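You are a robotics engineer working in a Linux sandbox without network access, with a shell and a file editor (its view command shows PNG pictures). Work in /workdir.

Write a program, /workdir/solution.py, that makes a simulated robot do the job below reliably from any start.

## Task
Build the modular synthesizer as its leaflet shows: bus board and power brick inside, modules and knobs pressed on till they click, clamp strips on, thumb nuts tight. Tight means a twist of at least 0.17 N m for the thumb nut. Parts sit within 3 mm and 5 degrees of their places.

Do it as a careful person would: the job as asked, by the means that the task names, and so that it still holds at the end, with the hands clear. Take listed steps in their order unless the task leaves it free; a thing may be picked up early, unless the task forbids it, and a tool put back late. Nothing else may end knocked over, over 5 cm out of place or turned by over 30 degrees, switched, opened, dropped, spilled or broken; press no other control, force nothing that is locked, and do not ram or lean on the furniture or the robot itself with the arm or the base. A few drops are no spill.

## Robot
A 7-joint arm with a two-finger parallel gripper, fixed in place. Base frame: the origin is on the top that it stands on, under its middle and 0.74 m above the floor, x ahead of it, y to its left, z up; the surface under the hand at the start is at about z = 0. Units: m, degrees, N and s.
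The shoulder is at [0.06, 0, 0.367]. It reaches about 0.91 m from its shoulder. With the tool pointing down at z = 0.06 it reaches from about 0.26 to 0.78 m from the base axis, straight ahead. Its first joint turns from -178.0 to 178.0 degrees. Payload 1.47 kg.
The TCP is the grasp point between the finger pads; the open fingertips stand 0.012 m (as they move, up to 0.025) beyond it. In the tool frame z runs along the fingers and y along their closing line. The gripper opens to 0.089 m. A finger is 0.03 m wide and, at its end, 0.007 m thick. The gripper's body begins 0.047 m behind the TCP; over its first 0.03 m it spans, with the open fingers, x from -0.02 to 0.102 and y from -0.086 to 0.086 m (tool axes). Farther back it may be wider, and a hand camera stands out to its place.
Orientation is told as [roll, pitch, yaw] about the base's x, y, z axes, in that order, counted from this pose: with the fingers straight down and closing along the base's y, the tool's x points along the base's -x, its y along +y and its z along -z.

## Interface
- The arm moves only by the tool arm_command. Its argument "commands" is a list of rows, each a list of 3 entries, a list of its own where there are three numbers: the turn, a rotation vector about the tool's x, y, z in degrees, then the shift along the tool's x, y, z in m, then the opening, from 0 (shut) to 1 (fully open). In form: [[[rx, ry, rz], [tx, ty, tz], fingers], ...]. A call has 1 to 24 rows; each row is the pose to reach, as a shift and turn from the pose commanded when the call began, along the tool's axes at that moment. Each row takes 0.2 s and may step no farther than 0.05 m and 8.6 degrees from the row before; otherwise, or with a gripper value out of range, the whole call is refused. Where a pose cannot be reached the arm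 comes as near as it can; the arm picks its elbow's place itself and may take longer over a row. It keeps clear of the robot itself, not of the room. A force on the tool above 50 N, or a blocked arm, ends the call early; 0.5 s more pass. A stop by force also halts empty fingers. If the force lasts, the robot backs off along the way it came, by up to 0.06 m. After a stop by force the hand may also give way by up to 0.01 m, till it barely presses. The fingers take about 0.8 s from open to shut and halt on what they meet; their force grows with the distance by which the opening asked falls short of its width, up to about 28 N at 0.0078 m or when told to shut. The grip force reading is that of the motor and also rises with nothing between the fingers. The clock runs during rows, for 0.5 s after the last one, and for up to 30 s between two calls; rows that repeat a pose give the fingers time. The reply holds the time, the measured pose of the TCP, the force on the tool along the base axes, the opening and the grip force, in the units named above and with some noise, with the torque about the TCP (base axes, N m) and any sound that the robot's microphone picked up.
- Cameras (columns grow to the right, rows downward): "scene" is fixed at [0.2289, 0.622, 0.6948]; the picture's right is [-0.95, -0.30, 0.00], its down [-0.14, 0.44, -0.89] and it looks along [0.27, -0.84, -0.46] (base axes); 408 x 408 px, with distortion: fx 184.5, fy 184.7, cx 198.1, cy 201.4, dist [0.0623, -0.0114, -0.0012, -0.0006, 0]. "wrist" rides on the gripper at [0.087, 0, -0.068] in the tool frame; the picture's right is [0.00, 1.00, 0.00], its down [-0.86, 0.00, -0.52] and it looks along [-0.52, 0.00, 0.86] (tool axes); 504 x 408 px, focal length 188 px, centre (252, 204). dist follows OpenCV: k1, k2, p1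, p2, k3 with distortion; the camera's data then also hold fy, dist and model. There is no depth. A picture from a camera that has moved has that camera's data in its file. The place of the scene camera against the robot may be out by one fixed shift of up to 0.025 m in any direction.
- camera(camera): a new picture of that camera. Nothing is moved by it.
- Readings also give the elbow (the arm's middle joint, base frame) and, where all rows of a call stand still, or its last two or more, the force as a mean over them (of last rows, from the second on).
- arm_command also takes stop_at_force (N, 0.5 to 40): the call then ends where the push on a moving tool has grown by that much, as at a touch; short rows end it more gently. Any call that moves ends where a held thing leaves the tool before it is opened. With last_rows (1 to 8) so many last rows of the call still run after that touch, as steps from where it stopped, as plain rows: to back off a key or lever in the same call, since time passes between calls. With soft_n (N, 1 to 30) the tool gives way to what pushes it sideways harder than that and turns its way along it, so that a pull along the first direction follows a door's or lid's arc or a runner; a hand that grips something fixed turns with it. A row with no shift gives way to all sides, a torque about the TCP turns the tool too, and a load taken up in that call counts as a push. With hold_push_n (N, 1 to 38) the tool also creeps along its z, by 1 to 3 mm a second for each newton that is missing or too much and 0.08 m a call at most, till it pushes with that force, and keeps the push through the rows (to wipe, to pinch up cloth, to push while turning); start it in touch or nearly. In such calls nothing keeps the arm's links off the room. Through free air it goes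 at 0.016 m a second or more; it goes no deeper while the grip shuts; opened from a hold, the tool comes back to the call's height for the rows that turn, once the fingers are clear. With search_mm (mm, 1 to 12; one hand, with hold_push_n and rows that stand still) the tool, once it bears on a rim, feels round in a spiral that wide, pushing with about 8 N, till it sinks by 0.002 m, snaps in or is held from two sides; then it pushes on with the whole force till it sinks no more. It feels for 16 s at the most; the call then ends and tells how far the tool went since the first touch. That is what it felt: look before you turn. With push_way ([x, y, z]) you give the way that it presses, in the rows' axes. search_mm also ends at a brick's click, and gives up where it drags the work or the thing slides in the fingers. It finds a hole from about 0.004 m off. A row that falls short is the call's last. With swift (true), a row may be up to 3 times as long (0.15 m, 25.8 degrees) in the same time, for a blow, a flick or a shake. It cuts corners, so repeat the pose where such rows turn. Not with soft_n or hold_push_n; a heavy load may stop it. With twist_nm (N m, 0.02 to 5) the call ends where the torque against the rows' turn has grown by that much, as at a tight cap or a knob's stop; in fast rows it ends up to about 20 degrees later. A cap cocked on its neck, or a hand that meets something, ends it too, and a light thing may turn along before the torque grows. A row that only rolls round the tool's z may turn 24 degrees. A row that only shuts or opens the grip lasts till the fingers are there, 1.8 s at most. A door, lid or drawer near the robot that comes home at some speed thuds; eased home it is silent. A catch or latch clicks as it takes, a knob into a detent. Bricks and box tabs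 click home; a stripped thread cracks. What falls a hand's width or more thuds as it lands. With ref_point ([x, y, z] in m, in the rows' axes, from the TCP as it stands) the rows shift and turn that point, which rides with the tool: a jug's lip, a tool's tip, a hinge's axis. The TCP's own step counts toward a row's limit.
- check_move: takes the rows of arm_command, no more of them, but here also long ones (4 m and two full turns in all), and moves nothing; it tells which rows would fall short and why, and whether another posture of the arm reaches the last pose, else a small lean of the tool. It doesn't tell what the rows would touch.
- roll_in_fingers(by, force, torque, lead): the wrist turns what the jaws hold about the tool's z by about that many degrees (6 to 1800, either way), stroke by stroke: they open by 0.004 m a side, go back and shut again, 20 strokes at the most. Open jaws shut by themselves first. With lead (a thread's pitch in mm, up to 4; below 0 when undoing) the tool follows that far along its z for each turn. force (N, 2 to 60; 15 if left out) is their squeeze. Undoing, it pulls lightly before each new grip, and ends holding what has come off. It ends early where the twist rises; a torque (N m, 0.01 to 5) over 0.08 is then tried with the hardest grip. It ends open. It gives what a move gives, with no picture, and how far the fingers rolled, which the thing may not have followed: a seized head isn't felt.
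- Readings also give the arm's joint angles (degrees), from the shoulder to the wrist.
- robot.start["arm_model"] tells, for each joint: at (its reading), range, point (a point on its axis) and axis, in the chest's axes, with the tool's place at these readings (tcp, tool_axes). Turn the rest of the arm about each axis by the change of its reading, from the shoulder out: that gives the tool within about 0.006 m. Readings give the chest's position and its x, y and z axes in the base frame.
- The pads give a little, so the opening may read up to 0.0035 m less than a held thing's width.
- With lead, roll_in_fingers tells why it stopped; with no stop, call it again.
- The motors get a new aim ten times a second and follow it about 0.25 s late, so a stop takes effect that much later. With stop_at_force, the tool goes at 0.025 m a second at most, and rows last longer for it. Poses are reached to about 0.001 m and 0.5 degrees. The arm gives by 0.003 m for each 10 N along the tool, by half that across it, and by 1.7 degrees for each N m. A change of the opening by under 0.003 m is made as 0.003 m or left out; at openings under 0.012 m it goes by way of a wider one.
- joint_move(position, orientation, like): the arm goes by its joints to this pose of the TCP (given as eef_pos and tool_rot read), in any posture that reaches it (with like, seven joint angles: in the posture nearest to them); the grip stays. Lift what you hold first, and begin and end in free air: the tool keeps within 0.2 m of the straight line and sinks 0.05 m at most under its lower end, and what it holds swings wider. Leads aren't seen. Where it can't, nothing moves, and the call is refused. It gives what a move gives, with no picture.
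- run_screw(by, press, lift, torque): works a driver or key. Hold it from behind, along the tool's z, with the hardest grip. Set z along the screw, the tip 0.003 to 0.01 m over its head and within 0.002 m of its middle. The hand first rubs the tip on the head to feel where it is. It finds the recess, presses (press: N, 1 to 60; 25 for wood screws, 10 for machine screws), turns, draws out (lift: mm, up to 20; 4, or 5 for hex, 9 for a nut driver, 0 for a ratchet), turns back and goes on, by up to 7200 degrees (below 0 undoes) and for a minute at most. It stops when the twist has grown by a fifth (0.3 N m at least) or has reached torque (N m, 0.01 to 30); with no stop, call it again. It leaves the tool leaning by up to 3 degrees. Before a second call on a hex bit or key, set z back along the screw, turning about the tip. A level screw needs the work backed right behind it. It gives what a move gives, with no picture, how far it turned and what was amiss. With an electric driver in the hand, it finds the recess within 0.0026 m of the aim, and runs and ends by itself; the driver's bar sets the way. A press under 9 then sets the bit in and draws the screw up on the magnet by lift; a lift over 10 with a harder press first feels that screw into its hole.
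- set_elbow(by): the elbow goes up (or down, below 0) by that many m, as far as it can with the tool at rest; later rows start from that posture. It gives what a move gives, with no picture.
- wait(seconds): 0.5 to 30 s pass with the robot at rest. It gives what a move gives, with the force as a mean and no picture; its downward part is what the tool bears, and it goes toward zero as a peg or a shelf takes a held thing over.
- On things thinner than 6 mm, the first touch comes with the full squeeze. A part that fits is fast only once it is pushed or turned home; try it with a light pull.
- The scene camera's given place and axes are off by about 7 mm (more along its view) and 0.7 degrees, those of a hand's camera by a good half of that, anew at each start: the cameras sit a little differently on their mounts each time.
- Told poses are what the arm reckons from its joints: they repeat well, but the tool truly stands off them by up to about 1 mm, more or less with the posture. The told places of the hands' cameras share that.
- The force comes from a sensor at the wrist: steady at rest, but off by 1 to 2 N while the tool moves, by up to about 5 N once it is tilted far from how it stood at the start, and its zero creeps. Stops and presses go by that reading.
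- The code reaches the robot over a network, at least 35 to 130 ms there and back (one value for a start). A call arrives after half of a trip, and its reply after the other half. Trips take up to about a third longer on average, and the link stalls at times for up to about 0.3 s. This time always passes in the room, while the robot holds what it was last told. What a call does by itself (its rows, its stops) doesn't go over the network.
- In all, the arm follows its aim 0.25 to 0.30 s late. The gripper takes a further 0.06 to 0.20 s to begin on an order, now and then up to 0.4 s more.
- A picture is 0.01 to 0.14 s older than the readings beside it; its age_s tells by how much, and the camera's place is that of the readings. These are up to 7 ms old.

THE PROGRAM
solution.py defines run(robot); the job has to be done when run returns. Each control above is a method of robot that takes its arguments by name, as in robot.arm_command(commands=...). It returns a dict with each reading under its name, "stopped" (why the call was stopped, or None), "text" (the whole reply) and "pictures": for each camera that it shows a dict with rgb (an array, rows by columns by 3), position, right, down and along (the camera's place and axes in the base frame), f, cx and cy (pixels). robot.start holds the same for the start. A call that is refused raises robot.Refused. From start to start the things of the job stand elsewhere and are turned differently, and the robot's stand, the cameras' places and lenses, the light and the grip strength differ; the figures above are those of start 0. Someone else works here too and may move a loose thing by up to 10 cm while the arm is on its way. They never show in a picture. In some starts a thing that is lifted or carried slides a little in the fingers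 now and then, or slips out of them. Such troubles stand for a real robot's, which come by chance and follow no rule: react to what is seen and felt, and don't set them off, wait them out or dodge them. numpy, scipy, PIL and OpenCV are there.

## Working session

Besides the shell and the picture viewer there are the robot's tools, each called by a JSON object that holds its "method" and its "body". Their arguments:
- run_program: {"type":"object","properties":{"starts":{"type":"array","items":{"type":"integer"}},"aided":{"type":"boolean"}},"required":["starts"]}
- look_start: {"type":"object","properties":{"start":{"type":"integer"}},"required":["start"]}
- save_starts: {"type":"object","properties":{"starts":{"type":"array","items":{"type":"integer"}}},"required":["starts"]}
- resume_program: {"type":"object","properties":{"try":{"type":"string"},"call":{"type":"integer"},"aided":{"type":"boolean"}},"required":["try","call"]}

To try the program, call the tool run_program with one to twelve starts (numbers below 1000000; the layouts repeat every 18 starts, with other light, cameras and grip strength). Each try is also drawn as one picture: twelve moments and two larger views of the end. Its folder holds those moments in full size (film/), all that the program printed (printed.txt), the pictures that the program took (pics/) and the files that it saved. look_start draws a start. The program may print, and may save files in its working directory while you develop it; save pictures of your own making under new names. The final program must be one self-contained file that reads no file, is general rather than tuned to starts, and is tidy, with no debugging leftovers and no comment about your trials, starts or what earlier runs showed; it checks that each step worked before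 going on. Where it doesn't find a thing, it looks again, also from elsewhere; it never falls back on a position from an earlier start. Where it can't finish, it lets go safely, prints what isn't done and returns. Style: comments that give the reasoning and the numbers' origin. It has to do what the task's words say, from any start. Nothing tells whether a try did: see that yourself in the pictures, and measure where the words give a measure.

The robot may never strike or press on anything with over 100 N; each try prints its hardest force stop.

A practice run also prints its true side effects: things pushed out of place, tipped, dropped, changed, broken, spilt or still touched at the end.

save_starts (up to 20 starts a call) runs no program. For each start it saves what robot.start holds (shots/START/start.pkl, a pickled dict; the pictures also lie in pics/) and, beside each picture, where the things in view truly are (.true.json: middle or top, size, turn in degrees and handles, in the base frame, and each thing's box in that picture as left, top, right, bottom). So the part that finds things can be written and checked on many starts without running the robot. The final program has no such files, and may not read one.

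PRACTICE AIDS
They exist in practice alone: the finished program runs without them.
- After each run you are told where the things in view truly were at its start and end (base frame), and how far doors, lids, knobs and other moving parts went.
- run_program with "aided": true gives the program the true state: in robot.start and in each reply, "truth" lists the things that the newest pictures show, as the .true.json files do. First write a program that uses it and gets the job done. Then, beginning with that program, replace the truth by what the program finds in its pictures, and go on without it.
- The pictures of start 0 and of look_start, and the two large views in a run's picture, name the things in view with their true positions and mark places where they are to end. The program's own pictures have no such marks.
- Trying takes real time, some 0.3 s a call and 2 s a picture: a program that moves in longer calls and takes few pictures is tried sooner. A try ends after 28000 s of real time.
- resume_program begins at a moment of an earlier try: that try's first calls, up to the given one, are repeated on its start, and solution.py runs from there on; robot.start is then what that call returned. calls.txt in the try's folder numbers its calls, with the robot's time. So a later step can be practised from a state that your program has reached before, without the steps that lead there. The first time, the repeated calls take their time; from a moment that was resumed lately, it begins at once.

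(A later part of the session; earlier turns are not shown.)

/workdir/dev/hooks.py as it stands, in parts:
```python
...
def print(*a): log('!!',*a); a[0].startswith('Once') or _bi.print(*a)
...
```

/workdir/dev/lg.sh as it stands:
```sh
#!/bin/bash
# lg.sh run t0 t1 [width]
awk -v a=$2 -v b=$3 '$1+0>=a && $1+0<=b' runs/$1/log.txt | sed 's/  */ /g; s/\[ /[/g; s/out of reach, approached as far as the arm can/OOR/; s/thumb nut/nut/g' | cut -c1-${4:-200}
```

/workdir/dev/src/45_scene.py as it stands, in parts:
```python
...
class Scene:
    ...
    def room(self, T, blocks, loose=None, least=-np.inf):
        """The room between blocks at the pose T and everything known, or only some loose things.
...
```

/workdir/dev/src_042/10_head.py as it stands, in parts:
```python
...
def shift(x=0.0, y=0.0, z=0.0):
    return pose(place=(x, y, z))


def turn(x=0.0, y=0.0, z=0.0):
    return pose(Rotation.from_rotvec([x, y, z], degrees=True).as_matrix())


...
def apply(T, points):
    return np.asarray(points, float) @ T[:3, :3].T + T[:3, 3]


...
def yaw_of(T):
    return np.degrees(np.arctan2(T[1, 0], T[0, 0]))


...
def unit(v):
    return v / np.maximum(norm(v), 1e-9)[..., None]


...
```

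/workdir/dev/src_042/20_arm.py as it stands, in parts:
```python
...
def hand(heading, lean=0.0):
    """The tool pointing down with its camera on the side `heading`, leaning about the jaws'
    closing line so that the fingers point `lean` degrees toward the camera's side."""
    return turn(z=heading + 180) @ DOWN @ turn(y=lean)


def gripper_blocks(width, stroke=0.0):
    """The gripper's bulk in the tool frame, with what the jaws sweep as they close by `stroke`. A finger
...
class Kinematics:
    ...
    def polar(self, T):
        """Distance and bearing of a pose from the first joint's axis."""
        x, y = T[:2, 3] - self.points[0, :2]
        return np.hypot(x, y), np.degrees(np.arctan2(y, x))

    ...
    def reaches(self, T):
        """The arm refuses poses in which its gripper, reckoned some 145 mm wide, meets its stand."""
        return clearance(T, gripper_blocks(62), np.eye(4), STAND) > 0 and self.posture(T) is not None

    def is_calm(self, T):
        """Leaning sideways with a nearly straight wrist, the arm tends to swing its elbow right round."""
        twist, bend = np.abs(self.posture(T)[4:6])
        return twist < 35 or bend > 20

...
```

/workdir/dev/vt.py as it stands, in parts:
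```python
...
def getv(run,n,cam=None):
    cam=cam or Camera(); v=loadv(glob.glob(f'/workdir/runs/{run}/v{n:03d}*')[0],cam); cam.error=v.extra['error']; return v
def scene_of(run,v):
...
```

```bash
cd /workdir; cat > /tmp/p.py <<'EOF'
exec(open('/workdir/dev/vt.py').read())
v=getv('042_start160',46); B,sc=scene_of('042_start160',v); arm=B.arm; arm.opening=27
target=apply(sc.bench,(-2,277,23)); bearing=arm.kin.polar(shift(*target))[1]; print(arm.kin.polar(shift(*target)),bearing-yaw_of(sc.bench))
for sideways,outward in [(0,0),(0,30),(0,-30),(30,0),(-30,0),(30,25),(-30,25)]:
    out=[]
    for offset in range(-165,166,15):
        T = turn(z=bearing) @ turn(x=sideways, y=-outward) @ hand(offset)
        sight = (T @ sc.mount)[:3, :3] @ unit(np.array([0, -0.33, 1])); T[:3, 3] = target - 150 * sight - (T @ sc.mount)[:3, 3]
        r=sc.room(T,gripper_blocks(27))
        if r>10: out.append((offset,round(r),arm.kin.reaches(T),arm.kin.reaches(T) and bool(arm.kin.is_calm(T))))
    print(sideways,outward,out[:7])
EOF
python3 /tmp/p.py; dev/lg.sh 043_start160 515 534 120 | grep -av survey
```

```text
(np.float64(419.71306617634536), np.float64(-58.774716009238524)) -193.5582674750275
0 0 []
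0 30 [(-165, 12, True, True), (-150, 12, True, True), (-90, 13, True, True), (-75, 19, True, True), (-60, 10, True, True), (-15, 11, True, True), (0, 18, True, True)]
0 -30 []
30 0 []
-30 0 [(-165, 47, False, False), (-150, 40, False, False), (-135, 35, False, False), (-120, 32, False, False), (-105, 31, True, True), (-90, 33, True, True), (-75, 31, True, True)]
30 25 []
-30 25 [(-165, 59, False, False), (-150, 52, False, False), (-135, 44, False, False), (-120, 34, False, False), (-105, 27, False, False), (-90, 21, False, False), (-75, 18, False, False)]
 518.4 #26 arm_1 [4.0 16.2 230.7 y-96.4] F [-0.3, 0.3, -0.3] w 27.1 [17 1 -41 133 1 46 -62] 
 520.5 #27 join0 [0.6 167.5 230.6 y-86.0] F [-0.2, -0.1, 0.0] w 27.1 [-40 -4 -4 139 0 45 -92] 
 521.8 #28 arm_3 [0.4 167.3 230.7 y-86.0] F [-0.3, 0.2, -0.1] w 27.1 [-40 -4 -4 139 0 45 -92] 
 528.4 #30 arm_12 [69.9 -160.7 132.8 y-86.5] F [-0.4, 0.1, -0.3] w 27.1 [-14 21 14 127 -9 33 -42] 
 533.6 #32 arm_7 [72.3 19.4 132.5 y-89.6] F [-0.5, 0.3, 0.0] w 27.1 [-29 5 9 150 -2 26 -64] 
```

```bash
cd /workdir; ls; ls dev dev/src; wc -l dev/src/*.py; cat dev/build.sh
```

```text
__pycache__
dev
pics
runs
shots
solution.py
start0
v
dev:
b3.py
b4.py
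base0.py
br.sh
build.sh
c3.py
cal.py
cal007.pkl
cap.py
d3.py
d4.py
d5.py
dr.py
drop.py
dv.py
ev.py
exp.py
f1.py
f2.py
f3.py
f4.py
g1.py
hooks.py
j1.py
k1.py
k2.py
lg.sh
m6.py
mk.py
mkres.py
mos.py
n1.py
n2.py
n3.py
n4.py
n5.py
n6.py
n7.py
n8.py
nuts.pkl
ortho.py
p2.py
s1.py
sh.sh
sheet.py
src
src_010
src_012
src_015
src_016
src_017
src_026
src_032
src_034
src_039
src_040
src_042
sub.py
tr.sh
vt.py

dev/src:
10_head.py
20_arm.py
30_vision.py
40_parts.py
45_scene.py
50_job.py
   123 dev/src/10_head.py
   256 dev/src/20_arm.py
   438 dev/src/30_vision.py
   204 dev/src/40_parts.py
   399 dev/src/45_scene.py
   490 dev/src/50_job.py
  1910 total
#!/bin/bash
# build.sh [dev|final] [extra file]
cd /workdir; cat dev/src/*.py > solution.py; [ "$1" != final ] && cat dev/hooks.py $2 >> solution.py; python3 -m py_compile solution.py && wc -l solution.py
```

```bash
cd /workdir; cat dev/src/10_head.py dev/src/20_arm.py
```

```text
"""Builds the modular synthesizer in the order of its leaflet.

All finding is done with the hand camera: wire models of the things are matched to the edges in
its pictures. Each part is looked at from two sides, taken, looked at again in the hand together
with the case, lowered till it touches, and checked by its height and by one more picture."""
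from collections import namedtuple
from contextlib import suppress
from copy import copy
from functools import cached_property
from itertools import chain, islice, product

import cv2
import numpy as np
from scipy.optimize import least_squares
from scipy.spatial.transform import Rotation

MM = 1e-3
UP = np.array([0.0, 0.0, 1.0])


class Trouble(Exception):
    """A step did not work out; the caller may look again and repeat it."""


# ----------------------------------------------------------------------------------------------
# Poses are 4 x 4 matrices, blocks are pairs of corners. Lengths are in mm, angles in degrees.
# ----------------------------------------------------------------------------------------------

def pose(axes=np.eye(3), place=(0, 0, 0)):
    T = np.eye(4)
    T[:3, :3], T[:3, 3] = axes, place
    return T


def shift(x=0.0, y=0.0, z=0.0):
    return pose(place=(x, y, z))


def turn(x=0.0, y=0.0, z=0.0):
    return pose(Rotation.from_rotvec([x, y, z], degrees=True).as_matrix())


def nudge(change):
    return shift(*change[:3]) @ turn(*change[3:])


def inv(T):
    return pose(T[:3, :3].T, -T[:3, :3].T @ T[:3, 3])


def apply(T, points):
    return np.asarray(points, float) @ T[:3, :3].T + T[:3, 3]


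def turn_of(T):
    return Rotation.from_matrix(T[:3, :3]).as_rotvec(degrees=True)


def yaw_of(T):
    return np.degrees(np.arctan2(T[1, 0], T[0, 0]))


def tilt_of(T):
    return np.degrees(np.arccos(np.clip(T[2, 2], -1, 1)))


def wrap(angle):
    return (angle + 180) % 360 - 180


def norm(v):
    return np.linalg.norm(v, axis=-1)


def unit(v):
    return v / np.maximum(norm(v), 1e-9)[..., None]


def gap(A, B):
    """Distance and angle between two poses."""
    return norm(A[:3, 3] - B[:3, 3]), norm(turn_of(inv(A) @ B))


def at_height(T, z):
    return shift(z=z - T[2, 3]) @ T


def levelled(T):
    return shift(*T[:3, 3]) @ turn(z=yaw_of(T))


def grounded(T):
    return at_height(levelled(T), 0)


def box(x, y, z):
    """A block as its least and greatest corner. A single number stands for plus and minus that."""
    return np.array([(-v, v) if np.isscalar(v) else sorted(v) for v in (x, y, z)], float).T


def lowest(T, blocks):
    return T[2, 3] + (blocks * T[2, :3]).min(1).sum(1).min()


def blocked(eye, points, blocks):
    """Which points lie behind one of the blocks, seen from the eye."""
    if not len(blocks):
        return np.zeros(len(points), bool)
    ray = (points - eye)[:, None, None, :]
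    t = (np.asarray(blocks) - eye) / np.where(np.abs(ray) < 1e-9, 1e-9, ray)
    enter, leave = t.min(2).max(2), t.max(2).min(2)
    return ((enter < leave) & (enter < 1) & (leave > 0)).any(1)


def clearance(A, blocks_a, B, blocks_b):
    """The room between two sets of blocks, by separating axes; below zero where they overlap."""
    T = inv(A) @ B
    R = T[:3, :3]
    axes = np.r_[np.eye(3), R.T, np.cross(np.eye(3)[:, None], R.T[None]).reshape(9, 3)]
    axes = unit(axes[norm(axes) > 0.01])
    between = apply(T, blocks_b.mean(1))[None] - blocks_a.mean(1)[:, None]
    reach = (np.ptp(blocks_a, axis=1) @ np.abs(axes).T)[:, None] + np.ptp(blocks_b, axis=1) @ np.abs(axes @ R).T
    return (np.abs(between @ axes.T) - reach / 2).max(2).min()


# ----------------------------------------------------------------------------------------------
# The arm
# ----------------------------------------------------------------------------------------------

DOWN = turn(y=180)          # the tool's axes at roll = pitch = yaw = 0
FULL_OPENING = 89.0
FINGER_HALF_WIDTH = 15.0
TRAVEL_HEIGHT = 88.0        # the highest thing on the way is a nut just set on its stud, 77 mm
CAREFUL = 7.0               # a row's length down among the things; in longer ones the tool strays from the line
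STAND = np.array([box((-150, 132), 146, (0, 102)), box((-10, 130), 70, (0, 450))])      # and the column on it


def tip_reach(width):
    """How far the fingertips stand beyond the TCP: they swing on 55 mm links, from 12 mm
    when open to 25 mm when nearly shut."""
    return np.sqrt(55.0 ** 2 - (width / 2 - 9.0) ** 2) - 30.0


def hand(heading, lean=0.0):
    """The tool pointing down with its camera on the side `heading`, leaning about the jaws'
    closing line so that the fingers point `lean` degrees toward the camera's side."""
    return turn(z=heading + 180) @ DOWN @ turn(y=lean)


def gripper_blocks(width, stroke=0.0):
    """The gripper's bulk in the tool frame, with what the jaws sweep as they close by `stroke`. A finger
    is 7 mm thick at its end and gains 0.3 mm for each mm up to its knuckle. The last block is the camera."""
    tip, half = tip_reach(width), width / 2
    blocks = [box(39, 60, (-260, -47))]
    for side in (-1, 1):
        for start, end, thickness in ((0, 7, 9), (7, 16, 11.5), (16, 36, 17), (36, 50, 26), (50, 85, 42)):
            across = side * (half - stroke / 2), side * (half + thickness)
            blocks.append(box(FINGER_HALF_WIDTH, across, (tip - end, tip - start)))
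    return np.array(blocks + [box((39, 102), 45, (-100, -47))])


class Kinematics:
    """The chain of joints told in robot.start, to judge reach and to pick postures."""

    def __init__(self, start):
        model = start["arm_model"]
        chest = pose(np.array(start["chest axes"]).T, np.array(start["chest position"]) / MM)
        self.zero = np.radians(model["at"])
        self.limits = np.radians(model["range"])
        self.points = apply(chest, np.array(model["point"]) / MM)
        self.axes = unit(np.array(model["axis"]) @ chest[:3, :3].T)
        axes = Rotation.from_matrix(np.array(model["tool_axes"]).T).as_matrix()
        self.tool = chest @ pose(axes, np.array(model["tcp"]) / MM)

    def polar(self, T):
        """Distance and bearing of a pose from the first joint's axis."""
        x, y = T[:2, 3] - self.points[0, :2]
        return np.hypot(x, y), np.degrees(np.arctan2(y, x))

    def roll(self, T):
        """About the last joint's angle at T; it is zero with the camera on the outer side."""
        return wrap(self.polar(T)[1] - yaw_of(T))

    def forward(self, q):
        T, points, axes = np.eye(4), [], []
        turns = Rotation.from_rotvec(self.axes * (q - self.zero)[:, None]).as_matrix()
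        for R, point, axis in zip(turns, self.points, self.axes):
            points.append(apply(T, point))
            axes.append(T[:3, :3] @ axis)
            T = T @ pose(R, point - R @ point)
        return T @ self.tool, np.array(points), np.array(axes)

    def posture(self, T):
        """Joint angles for T with the elbow up. None where a joint would be near its end, or the
        wrist, which is some 80 mm thick, below the travel height."""
        low, high = self.limits[:, 0] + np.radians(6), self.limits[:, 1] - np.radians(6)
        low[3] = np.radians(14)     # straighter than this the elbow gains under 5 mm and locks up
        low[4], high[4] = np.radians([-95, 95])     # the wrist cannot flip over on a straight way
        q = np.radians([self.polar(T)[1], 15, 0, 110, 0, 55, self.roll(T)])
        mobility = np.array([1, 1, 0.3, 1, 1, 1, 1])    # joint 3 would swing the elbow sideways
        lever = 300.0                                    # mm per radian, to weigh turns with shifts
        for _ in range(30):
            tool, points, axes = self.forward(q)
            error = np.r_[T[:3, 3] - tool[:3, 3], lever * np.radians(turn_of(T @ inv(tool)))]
            if norm(error) < 0.3:
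                return np.degrees(q) if points[5, 2] > TRAVEL_HEIGHT + 40 else None
            J = np.r_[np.cross(axes, tool[:3, 3] - points).T, lever * axes.T] * mobility
            step = mobility * (J.T @ np.linalg.solve(J @ J.T + 25 * np.eye(6), error))
            q = np.clip(q + step * min(1, 0.3 / np.abs(step).max()), low, high)
        return None

    def reaches(self, T):
        """The arm refuses poses in which its gripper, reckoned some 145 mm wide, meets its stand."""
        return clearance(T, gripper_blocks(62), np.eye(4), STAND) > 0 and self.posture(T) is not None

    def is_calm(self, T):
        """Leaning sideways with a nearly straight wrist, the arm tends to swing its elbow right round."""
        twist, bend = np.abs(self.posture(T)[4:6])
        return twist < 35 or bend > 20

    def eased(self, T, by):
        """T moved toward the middle of the arm's reach."""
        distance, bearing = self.polar(T)
        return shift(*turn(z=bearing)[:3, 0] * by * np.sign(450 - distance)) @ T

    def raised(self, T, by):
        """T higher up, and eased as far as that takes."""
        options = [shift(z=by) @ self.eased(T, aside) for aside in range(0, 90, 10)]
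        return next(filter(self.reaches, options), options[0])


class Arm:
    """Moves the tool to poses in the base frame and keeps the newest readings."""

    def __init__(self, robot):
        self.robot = robot
        self.kin = Kinematics(robot.start)
        self.opening = FULL_OPENING
        self.load = None        # what is held: a Thing whose pose is in the tool frame
        self.clicks = 0
        self.short = False      # whether the last rows fell short for want of reach
        self._read(robot.start)

    def _read(self, reply):
        axes = Rotation.from_euler("xyz", reply["tool_rot"], degrees=True).as_matrix()
        self.tool = pose(axes, np.array(reply["eef_pos"]) / MM) @ DOWN
        self.aim = self.tool
        self.width = reply["width"] / MM
        self.force = np.array(reply["ft_force"])
        self.joints = np.array(reply["joint angles"])
        self.stopped = bool(reply["stopped"])
        self.clicks += any(word in str(reply.get("heard")) for word in ("snap", "click"))

    def call(self, control, **arguments):
        try:
            reply = getattr(self.robot, control)(**arguments)
        except self.robot.Refused as refusal:
            raise Trouble(f"{control} was refused: {refusal}") from None
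        self._read(reply)
        return reply

    def send(self, poses, **options):
        """Rows count from the pose last commanded. That is not told and the readings scatter
        round it by some 0.3 mm, so it is carried along here and only eased toward them."""
        steps = [inv(self.aim) @ T for T in poses]
        rows = [[turn_of(step).round(4).tolist(), (step[:3, 3] * MM).round(6).tolist(),
                 float(min(self.opening / FULL_OPENING, 1))] for step in steps]
        self.call("arm_command", commands=rows, **options)
        distance, angle = gap(self.tool, poses[-1])
        arrived = distance < 2.5 and angle < 1.5 and not self.stopped
        self.short = not (arrived or self.stopped or "hold_push_n" in options)
        if arrived and "hold_push_n" not in options:
            error = inv(poses[-1]) @ self.tool
            self.aim = poses[-1] @ nudge(0.25 * np.r_[error[:3, 3], turn_of(error)])
        return arrived

    def through(self, goals, steps=48.0, **options):
        """Straight lines through the goals, in rows of these lengths. True if it got to the end."""
        poses = [self.aim]
        for goal, step in zip(goals, np.broadcast_to(steps, len(goals))):
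            start = poses[-1]
            way = inv(start) @ goal
            count = int(max(norm(way[:3, 3]) / step, norm(turn_of(way)) / 8.0)) + 1
            poses += [start @ nudge(np.r_[way[:3, 3], turn_of(way)] * (k + 1) / count) for k in range(count)]
        return all(self.send(poses[k:k + 24], **options) for k in range(1, len(poses), 24))

    def grip(self, opening):
        self.opening = opening
        self.send([self.aim] * 2)

    def roll(self, angle, opening, **options):
        """Sets the grip, then turns the tool about its own axis. True if it went all the way."""
        self.opening = opening
        return self.send([self.aim @ turn(z=part) for part in np.linspace(0, angle, 9)], **options)

    def lower(self, goal, feel, beyond):
        """Comes straight down on the goal and up to `beyond` past it. True if it touched. Over the
        last `feel` mm it goes at 10 mm/s, so that the stop's lag of 0.25 s adds under 10 N."""
        feel = min(feel, max(self.aim[2, 3] - goal[2, 3], 0))
        self.through([at_height(goal, self.aim[2, 3]), shift(z=feel) @ goal, shift(z=-beyond) @ goal],
                     (48, CAREFUL, 2), stop_at_force=4)
        return self.stopped

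    def headroom(self, T):
        """How high over the table the hand and its load are at the pose T."""
        low = lowest(T, gripper_blocks(self.opening))
        return min(low, lowest(T @ self.load.pose, self.load.shape.bulk)) if self.load else low

    def overhead(self, T, height=TRAVEL_HEIGHT):
        """T raised, if need be, till the hand and its load are this high over the table."""
        missing = height - self.headroom(T)
        return self.kin.raised(T, missing) if missing > 1 else T

    def glide(self, goal):
        """Up, across and down to the goal. The way across follows a blend of the two postures,
        so the wrist turns the way round that it can go. True if it got there."""
        start, end = self.overhead(self.aim), self.overhead(goal)
        first, last = self.kin.posture(start), self.kin.posture(end)
        if last is None:
            raise Trouble("a pose is out of reach")
        first = self.joints if first is None else first
        count = int(max(gap(start, end)[0] / 38, np.abs(last - first).max() / 15)) + 1
        way = [start] if gap(start, self.aim)[0] > 1 else []
        for s in np.arange(1, count) / count:
            T = self.kin.forward(np.radians(first + s * (last - first)))[0]
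            way.append(at_height(T, start[2, 3] + s * (end[2, 3] - start[2, 3])))
        if gap(end, goal)[0] < 10:
            return self.through(way + [end, goal, goal])
        if not self.through(way + [end]):
            return False
        self.right_elbow(goal)
        return not self.stopped and self.through([goal, goal], CAREFUL, stop_at_force=8)

    def swing(self, goal):
        """Goes by the joints into the elbow-up posture at the goal, high above the table."""
        posture = self.kin.posture(goal)
        if posture is None:
            raise Trouble("a pose is out of reach")
        angles = Rotation.from_matrix((goal @ DOWN)[:3, :3]).as_euler("xyz", degrees=True)
        self.call("joint_move", position=(goal[:3, 3] * MM).tolist(), orientation=angles.tolist(),
                  like=posture.tolist())

    def hop(self, goal):
        """Swings over the goal. On such a way the tool may sink by 50 mm, and a long load dips."""
        height = TRAVEL_HEIGHT + 50 + (self.load.shape.radius / 3 if self.load else 0)
        self.through([self.overhead(self.aim, height)])
        for _ in range(3):      # an elbow that has swung round meets the column on a straight way up
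            if self.short and self.headroom(self.tool) < height - 25:
                self.through([self.kin.eased(self.overhead(self.aim, height), 40)], stop_at_force=4)
        if not self.stopped and self.headroom(self.tool) > height - 25:
            with suppress(Trouble):
                self.swing(self.overhead(goal, height))

    def right_elbow(self, goal):
        """Close to the stand the wrist is nearly straight, and on the way down to a goal there it makes
        wild turns if the elbow is to one side. A hop on the spot puts the elbow upright first."""
        here, upright = self.aim, self.kin.posture(goal)
        if upright is not None and upright[3] > 162 and abs(self.joints[2] - upright[2]) > 12:
            self.hop(here)
            self.through([here], stop_at_force=8)

    def travel(self, goal):
        """Goes to the goal over all things on the bench. True if it got there. Left to itself the
        elbow drifts sideways, down toward the bench or into a joint's end, and close to the column
        the forearm then meets it. A hop sets that right; a load goes on one only if the arm fell short."""
        upright = self.kin.posture(self.aim)
        drifted = upright is None or np.abs(upright - self.joints)[[0, 2, 4]].max() > 40
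        distance = self.kin.polar(goal)[0]
        far = gap(self.aim, goal)[0] > (30 if distance < 280 else 100)
        first = drifted and self.short or (drifted or distance < 170) and far and not self.load
        self.stopped = False
        for by_joints in (first, True):
            if by_joints:
                self.hop(goal)
            if not self.stopped and self.glide(goal):
                return True
            if self.stopped:
                break
        return False
```

```bash
cd /workdir; cat dev/src/45_scene.py
```

```text
# ----------------------------------------------------------------------------------------------
# What is where, and the looking that keeps this up to date
# ----------------------------------------------------------------------------------------------

# Where loose things are looked for: places in the case's frame and the distance to look from.
# First beside the case and before it, then all round, then all round from closer by.
NEAR_BY = ((-290, -50, 300), (0, -220, 300), (290, -50, 300))
ALL_ROUND = NEAR_BY + tuple((x, y, 300) for x, y in ((0, 0), (250, 150), (0, 150), (-250, 150), (-250, -220), (250, -220)))
CLOSE_BY = tuple(product((70, 220, 370, -70, -220, -370), (-200, -20, 160), (200,)))
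SEEMING = range(-18, 19, 6)     # heights at which the table may seem to be before the camera is calibrated


class Thing:
    """A shape at a pose, with the view that last showed it there and that view's support."""

    def __init__(self, shape, place, view=None, score=1.0):
        self.shape, self.pose, self.view, self.score = shape, place, view, score
        self.lies = [shape]     # the lies that later pictures may show it in

    @property
    def centre(self):
        return apply(self.pose, self.shape.top * UP)

    @property
    def credit(self):
        """Its support, less a little for the rarer cases: a fallen lie, and a nut or knob that leans."""
        leaning = bool(self.shape.barrels) and tilt_of(self.pose) > 1
        return self.score - self.shape.rarity - 0.1 * leaning

    @property
    def trust(self):
        """Its support, less what its lie draws more easily from chance likenesses."""
        return self.score - (self.shape.proof - self.shape.part.proof)

    def excludes(self, other):
        """Whether this sighting and another cannot both be true: they are at one place, or would be
        if this one's distance is misjudged. Large parts of two kinds may lie on each other."""
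        a, b = self.shape, other.shape
        if a.part is not b.part and not (a.barrels or b.barrels):
            return False
        ray = self.view.pose[:3, 3] - self.centre
        level = shift(*(other.centre - self.centre)[2] * ray / ray[2]) @ self.pose
        return overlap(a, self.pose, b, other.pose) or a.part is b.part and overlap(a, level, b, other.pose)


class Scene:
    def __init__(self, arm):
        self.arm = arm
        self.camera = Camera()
        self.mount = None       # the camera in the tool frame
        self.bench = None       # the case's pose as first seen
        self.case = None
        self.built = []         # the seats that are filled
        self.loose = []
        self.upset = set()      # the parts of which one may have fallen over
        self.visits = []        # the places to which the hand has gone for a part
        self.trays = {}
        self.overviews = []

    def seat_pose(self, seat, proud=0.0):
        return self.case.pose @ shift(*seat.place) @ shift(z=proud)

    def set_built(self, seats):
        self.built = seats
        self.case.shape = CASE.joined([(seat.shape, np.array(seat.place, float)) for seat in seats])

    def besides(self, thing):
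        return [other for other in self.loose if other is not thing]

    def room(self, T, blocks, loose=None, least=-np.inf):
        """The room between blocks at the pose T and everything known, or only some loose things.
        It is not worked out any further once it is less than `least`."""
        things = [self.case, *self.trays.values(), *(self.loose if loose is None else loose)]
        near = ((thing.pose, thing.shape.bulk) for thing in things
                if thing.trust > LIKELY - 0.05 and norm((thing.pose - T)[:2, 3]) < 1.5 * thing.shape.radius + 200)
        room = np.inf
        for frame, bulk in chain(near, [(np.eye(4), FIXTURES), (self.bench, LEAFLETS)]):
            room = min(room, clearance(T, blocks, frame, bulk))
            if room < least:
                break
        return room

    def floor_under(self, point):
        """The height of the table, a tray's floor or the case at this point."""
        tops = [0.0]
        for thing in [self.case, *self.trays.values()]:
            place = apply(inv(thing.pose), point)[:2]
            tops += [high[2] for low, high in thing.shape.blocks if (low[:2] < place).all() and (place < high[:2]).all()]
        return max(tops)

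    def is_possible(self, shape, T, view, doubt):
        """Whether a loose thing can be at T, if its height is in doubt by so much. It cannot be in
        the table or the case, nor in line with its built like, nor float higher than on the rest."""
        underside = apply(T, np.array(list(product((-0.6, 0, 0.6), (-0.6, 0, 0.6), (0,)))) * shape.bulk.max((0, 1)))
        eye = view.pose[:3, 3]
        sight = unit(apply(T, shape.top * UP) - eye)
        built = [self.seat_pose(seat, seat.shape.top)[:3, 3] for seat in self.built if seat.shape is shape.part]
        others = [thing for thing in self.loose if thing.shape.part is not shape.part]
        return (all(spot[2] > self.floor_under(spot) - doubt for spot in underside)
                and clearance(T, shape.bulk, self.case.pose, np.array(self.case.shape.blocks)) > -doubt - 2
                and all(norm(np.cross(place - eye, sight)) > 9 for place in built)
                and self.room(shift(z=-doubt - (15 if shape.barrels else 25)) @ T, shape.bulk, others) < 0)

    def screen(self):
        """The case as cover in a view; a little smaller, lest it hide the foot of what stands on it."""
        return self.case.pose, [block + [[1, 1, 0], [-1, -1, -3]] for block in self.case.shape.blocks]

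    def hidden(self, target, tool):
        """The share of the 20 mm round a target that the case hides from the camera at this pose."""
        frame, blocks = self.screen()
        spots = target + 10 * np.array([(0, 0, 0), (1, 0, 0), (-1, 0, 0), (0, 1, 0), (0, -1, 0)])
        return blocked((inv(frame) @ tool @ self.mount)[:3, 3], apply(inv(frame), spots), blocks).mean()

    def snap(self):
        arm = self.arm
        view = View(arm.robot.camera(camera="wrist")["pictures"]["wrist"], self.camera, arm.tool, arm.width)
        self.mount = inv(arm.tool) @ view.pose
        return view

    def look(self, target, distance, along=None, unlike=None, aslant=False):
        """Takes a picture of the target from about this distance, if possible with the direction
        `along` across the picture, which is its wider way, from another side than `unlike`, and
        if `aslant` from 35 degrees or more off the vertical."""
        arm, options = self.arm, []
        bearing = arm.kin.polar(shift(*target))[1]
        leans = [(0, outward) for outward in range(-45, 46, 15)] + list(product((-30, 30), (0, 25)))
        for offset, (sideways, outward), farther in product(range(-165, 166, 15), leans, (1, 1.3)):
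            T = turn(z=bearing) @ turn(x=sideways, y=-outward) @ hand(offset)
            # 18 degrees above the camera's axis the target is well clear of the fingers.
            sight = (T @ self.mount)[:3, :3] @ unit(np.array([0, -0.33, 1]))
            T[:3, 3] = target - farther * distance * sight - (T @ self.mount)[:3, 3]
            cost = (abs(outward) / 20 + abs(sideways) / 6 + 8 * (1 + sight[2]) + 5 * farther + abs(offset) / 100
                    + abs(arm.kin.roll(T) - arm.joints[6]) / 200 + 20 * self.hidden(target, T))
            if aslant:
                cost += 30 * max(0, -sight[2] - np.cos(np.radians(35)))
            if along is not None:
                cost += 2 * abs(np.cos(np.radians(bearing + offset - along)))
            if unlike:
                cost += 20 * max(0, 0.35 - norm(sight - unit(target - unlike.pose[:3, 3])))
            options.append((cost, T))
        for _, T in sorted(options, key=lambda option: option[0]):
            if self.room(T, gripper_blocks(arm.opening)) > 20 and arm.kin.reaches(T) and arm.kin.is_calm(T):
                arm.travel(T)
                return self.snap()
        raise Trouble("there is no place to look from")

    # -- the case

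    def find_case(self):
        """Pans over the bench from 330 mm up, which is above the standing leaflets."""
        for bearing in (-40, -5, -75, 30, 65, -40):
            self.arm.swing(turn(z=bearing) @ shift(400, 0, 330) @ hand(0, 20))
            found = detect(self.snap(), CASE, apply(turn(z=bearing), (450, 0, 0)), 280, 3, SEEMING[::3])
            if found and found[0][1] > LIKELY:
                with suppress(Trouble):
                    self.bench = self.calibrate(grounded(found[0][0]))
                    self.case = Thing(CASE, self.bench)
                    return
                self.arm.travel(self.arm.overhead(self.arm.aim, 300))
        raise Trouble("the case is not to be seen")

    def calibrate(self, case):
        """The camera sits several mm off its told place. With the wrist turned five ways over
        the case, only the right correction lets all pictures show the case at one place."""
        arm = self.arm
        bearing = arm.kin.polar(case)[1]
        corners = np.array(list(product((-100, 100), (-70, 70), (50,))))
        views, seen = [], []
        self.camera.error = np.eye(4)
        for out, z, offset, lean in ((0, 170, -110, 0), (-40, 140, -20, 20), (50, 120, 0, 0), (0, 170, 70, 0),
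                                     (0, 120, 150, 0)):
            arm.travel(shift(*case[:2, 3], z) @ turn(z=bearing) @ shift(out) @ hand(offset, lean))
            view = self.snap()
            tries = [min((T, T @ turn(z=180)), key=lambda way: gap(way, case)[1])
                     for level in SEEMING for T in sightings(view, CASE, case[:3, 3], 50, level, 1)]
            T = max((fit([view], CASE, T, (10, 10, 10, 2, 2, 3), 5) for T in tries),
                    key=lambda found: view.support(CASE, found), default=case)
            if view.support(CASE, T) > LIKELY:
                views.append(view)
                seen.append(apply(inv(view.pose) @ T, corners))
        if len(views) < 4:
            raise Trouble("the case is not where it was")

        def misses(x):
            told = [apply(inv(view.told @ nudge(x[6:])) @ case @ nudge(x[:6]), corners) for view in views]
            return np.r_[np.ravel(told) - np.ravel(seen), 10 * x[2:5]]      # the case stands on the table

        x = least_squares(misses, np.zeros(12), loss="soft_l1").x
        self.camera.error = nudge(x[6:])
        case = settle(views, CASE, case @ nudge(x[:6]))[0]
        for reach in (4, 2):
            case = fit(views, CASE, grounded(case), (9, 9, 0.05, 0.05, 0.05, 3), reach, camera=self.camera)
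        if np.median([view.support(CASE, case) for view in views]) < LIKELY:    # at some postures the arm is 1 mm off
            raise Trouble("the pictures of the case do not agree")
        return case

    def track_case(self, view):
        """Measures the case in this view, so that it shares the arm's small errors at this posture.
        If it has been moved it is found again, and False is returned."""
        case = self.case
        T = fit([view], case.shape, grounded(case.pose), (5, 5, 1.5, 0.2, 0.2, 2), 4)
        # With only its long edges matched it gets about half; but not if it has just been seen as a whole.
        least, case.view = 0.35 if case.view else 0.55, None
        if view.support(case.shape, T) > least:
            case.pose = T
            return True
        for distance in (300, 380):
            view = self.look(case.centre, distance, yaw_of(case.pose))
            for T, _ in detect(view, case.shape, case.centre, distance - 150, 3)[:1]:
                case.pose = grounded(min((T, T @ turn(z=180)), key=lambda way: gap(way, case.pose)[1]))
                case.view = view
                return False
        raise Trouble("the case is not to be seen")

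    def sits(self, seat, view, proud=0.0):
        """Whether the part is seen in its seat, well within the task's 3 mm and 5 degrees: in this
        view, or else from one of two other sides."""
        shape = seat.shape
        for again in range(3):
            if again:
                view = self.look(self.seat_pose(seat, shape.top)[:3, 3], max(150, 1.4 * shape.radius), unlike=view)
            hidden = [(self.seat_pose(seat, proud), shape.bulk)] * (seat not in self.built)
            if self.track_case(view.behind(hidden)):
                place = self.seat_pose(seat, proud)
                T = fit([view], shape, place, (3, 3, 0.7, 0.5, 0.5, 3 if shape.symmetry else 0.01), 3)
                distance, angle = gap(T, place)
                if view.support(shape, T) > SEEN and distance < 2.5 and angle < 3:
                    return True
        return False

    # -- the loose things

    def visited(self, thing):
        return sum(norm((place - thing.centre)[:2]) < max(15, thing.shape.radius / 2) for place in self.visits)

    def merit(self, thing):
        """The trust in a sighting, which sinks with each visit in vain."""
        return thing.trust - 0.04 * self.visited(thing)

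    def bar(self, part):
        """The merit of the last sighting that is needed to fill all open seats of this part."""
        merits = [self.merit(thing) for thing in self.loose if thing.shape.part is part and thing.view]
        count = sum(seat.shape is part and seat not in self.built for seat in SEATS)
        return sorted(merits + [0] * count)[-count] if count else 1

    def lose(self, thing):
        """Notes that a thing has left the hand, and that no picture has shown it since."""
        thing.view = None
        if thing not in self.loose:
            self.loose.append(thing)

    def forget_moved(self, view, centre, radius):
        """Drops the things round the centre that this view shows to be gone. Gives their kinds."""
        gone = [thing for thing in self.loose
                if thing.view and thing.view.image is not view.image and norm((thing.centre - centre)[:2]) < radius
                and view.shows(thing.shape.samples[:, 0], thing.pose).all()
                and settle([view], thing.shape, thing.pose)[1] < SEEN < thing.trust - 0.2]
        self.loose = [thing for thing in self.loose if thing not in gone]
        return {thing.shape.part for thing in gone}

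    def note(self, view, part, centre, radius, over_case):
        """Adds the parts of this kind that the view shows. Of two rival sightings the likelier stays,
        and a part that was seen upright and has not been touched since is still upright."""
        lies = part.lies if part in self.upset else [part]
        levels = part.levels + ((52.0,) if part.barrels else (28.0, 50.0)) * int(over_case)
        view = view.behind([self.screen()])
        if part in self.upset:      # a falling part may have knocked another aside and lie in its place
            for other in self.forget_moved(view, centre, radius) - {part}:
                self.upset.add(other)
                self.note(view, other, centre, radius, over_case)
        for shape in lies:
            for T, score in detect(view, shape, centre, radius, 9 if part.barrels else 6 if part is STRIP else 3, levels):
                thing = Thing(shape, T, view, score)
                rivals = [other for other in self.loose if thing.excludes(other)]
                thing.lies = [part] if any(rival.lies == [part] for rival in rivals) else lies
                likelier = all(thing.credit + 0.1 * (rival.shape.part is part and rival.view is not view) > rival.credit
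                               for rival in rivals)
                if likelier and shape in thing.lies and self.is_possible(shape, T, view, 12):
                    self.loose = [other for other in self.loose if other not in rivals] + [thing]
        bar = self.bar(part)
        if bar > SURE:      # there are no spare parts, so the clearly weaker sightings are false
            self.loose = [thing for thing in self.loose if thing.shape.part is not part or thing.trust > bar - 0.1]

    def survey(self, parts, spots):
        """Looks over these spots till there is a sure sighting for every seat of these parts."""
        for x, y, distance in spots:
            wanted = [part for part in parts if self.bar(part) <= SURE]
            if not wanted:
                break
            centre = apply(self.bench, (x, y, 10))
            if self.arm.kin.polar(shift(*centre))[0] < 160:     # the robot itself stands there
                continue
            try:
                view = self.look(centre, distance, yaw_of(self.bench) + (90 if abs(x) > 280 else 0))
            except Trouble:
                continue
            self.overviews.append(view)
            for shape in TRAYS:
                for T, score in detect(view, shape, centre, 110, 2)[:1]:
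                    if score > max(LIKELY, self.trays[shape].score - 0.1 if shape in self.trays else 0):
                        self.trays[shape] = Thing(shape, grounded(T), view, score)
            for part in wanted:
                self.note(view, part, centre, 0.6 * distance, np.hypot(x, y) < 100)

    def rested(self, shape, T, view):
        """T brought down on the floor under it and fitted to this view, if it is about there or a large
        thing then fits better. The arm's errors of 1 mm make the height from two views doubtful by
        three times as much, or more."""
        floor = self.floor_under(T[:3, 3])
        height, rise = abs(T[2, 3] - floor), shape.radius * np.radians(tilt_of(T))     # of its middle and its end
        ray = view.pose[:3, 3] - apply(T, shape.top * UP)
        rest = shift(*(floor - T[2, 3]) * ray / ray[2]) @ levelled(T)
        rest = fit([view], shape, rest, (3, 3, 0.01, 0.01, 0.01, 2 if shape.symmetry else 0.01), 3)
        if shape.barrels:
            return rest if rise < 1 and height < (10 if floor < 5 else 2.5) else T
        better = tilt_of(T) < 12 and height < 16 and view.support(shape, rest) > max(view.support(shape, T) + 0.05, SURE)
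        return rest if better or rise < 2.5 and height < 2.5 else T

    def confirm(self, thing, view):
        """Whether this view and the one before show the thing at one place, which then is its pose."""
        if thing.view is None:
            return False
        # One picture tells the direction of a small thing far better than its distance.
        ray = thing.view.pose[:3, 3] - thing.centre
        view = view.behind([self.screen()])
        views, options = [thing.view, view], []
        for shape in thing.lies:
            start = thing.pose if shape is thing.shape else levelled(thing.pose)
            for rise in (0, 8, -8, 16, -16, 26):
                T, score = settle(views, shape, shift(*rise * ray / ray[2]) @ start, 5, thing.lies == [shape])
                mean = np.mean([each.support(shape, T) for each in views])
                level = shape.tilts and tilt_of(T) < 10     # that is not tumbled, but upright
                if score > SEEN and mean > shape.proof and not level and self.is_possible(shape, T, view, 5):
                    options.append(Thing(shape, T, view, mean))
                    if score > SURE:
                        break
        if not options:     # the arm's errors may part the two views by 3 mm, too much for a common fit
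            T, score = settle([view], thing.shape, thing.pose, 5, thing.lies == [thing.shape])
            distance, angle = gap(T @ shift(z=thing.shape.top), thing.pose @ shift(z=thing.shape.top))
            if score > max(LIKELY, thing.shape.proof) and distance < 4 and angle < 5 and self.is_possible(thing.shape, T, view, 5):
                options.append(Thing(thing.shape, T, view, score))
        if options:
            best = max(options, key=lambda option: option.credit)
            thing.shape, thing.view, thing.score = best.shape, view, best.score
            thing.pose = self.rested(best.shape, best.pose, view)
        return bool(options)

    def locate(self, part, near):
        """A loose part of this kind that two pictures have just shown. One that is at the seat or was
        lost comes first, and one close by is preferred, as these may be in the way."""
        def rank(thing):
            distance = norm((thing.centre - near)[:2]) if self.visited(thing) < 4 else np.inf
            return distance > 20, thing.view is not None, -self.merit(thing) - 0.3 * (distance < 70)

        searches = [ALL_ROUND, CLOSE_BY]
        for attempt in range(16):
            things = [thing for thing in self.loose if thing.shape.part is part]
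            thing = min(things, key=rank, default=None)
            # A fresh search does more good than a long chase after weak sightings.
            weak = all(min(each.score, self.merit(each) + 0.2) < SURE for each in things)
            if searches and weak and (thing is None or attempt + self.visited(thing) > 3):
                self.survey([part], searches.pop(0))
                self.upset.add(part)
                continue
            if thing is None:
                break
            if thing.view:
                self.visits.append(thing.centre)
            else:
                self.upset.add(part)
            along = yaw_of(thing.pose) + 90 * (np.abs(part.bulk[..., 1]).max() == part.radius)
            fresh = thing.view and norm(thing.view.pose[:3, 3] - thing.centre) < 250
            view = None
            with suppress(Trouble):
                # From straight above, a nut on its head is much like an upright one.
                view = self.look(thing.centre, max(150, 1.4 * part.radius) + 90 * (thing.view is None),
                                 along if part.radius > 30 else None, thing.view if fresh else None, len(thing.lies) > 2)
            if view and self.confirm(thing, view):
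                return thing
            self.loose.remove(thing)
            self.visits += [thing.centre] * bool(thing.view)     # a sighting that fails counts twice
            if view:
                self.note(view, part, thing.centre, 160, norm((self.case.pose - thing.pose)[:2, 3]) < 300)
        raise Trouble(f"no {part.name} is to be found")

    def roughness(self, T, shape):
        """How far from plain the top round a thing at T is in a survey picture. It is 1 where
        something known lies near, where no picture shows it, and where a knob or nut would not stand out."""
        margin = np.array([[-25, -25, 1], [25, 25, 0]])
        if self.room(T, np.array([shape.bulk.min((0, 1)), shape.bulk.max((0, 1))])[None] + margin) > 0.5:
            for view in sorted(reversed(self.overviews), key=lambda view: norm((view.pose - T)[:2, 3]) // 50)[:3]:
                image, seen, _ = view.plan(T, shape.bulk[:, 1, :2].max(0) + 25, 3.0)
                alike = {KNOB: image.mean() < 90, NUT: (image @ GOLDEN).mean() > 0.45 * image.mean()}
                if seen.all() and not alike.get(shape.part):
                    fine, coarse = (cv2.GaussianBlur(image, (0, 0), sigma) for sigma in (1, 3))
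                    return (norm(fine - coarse) / (norm(coarse) + 25)).max()
        return 1.0
```

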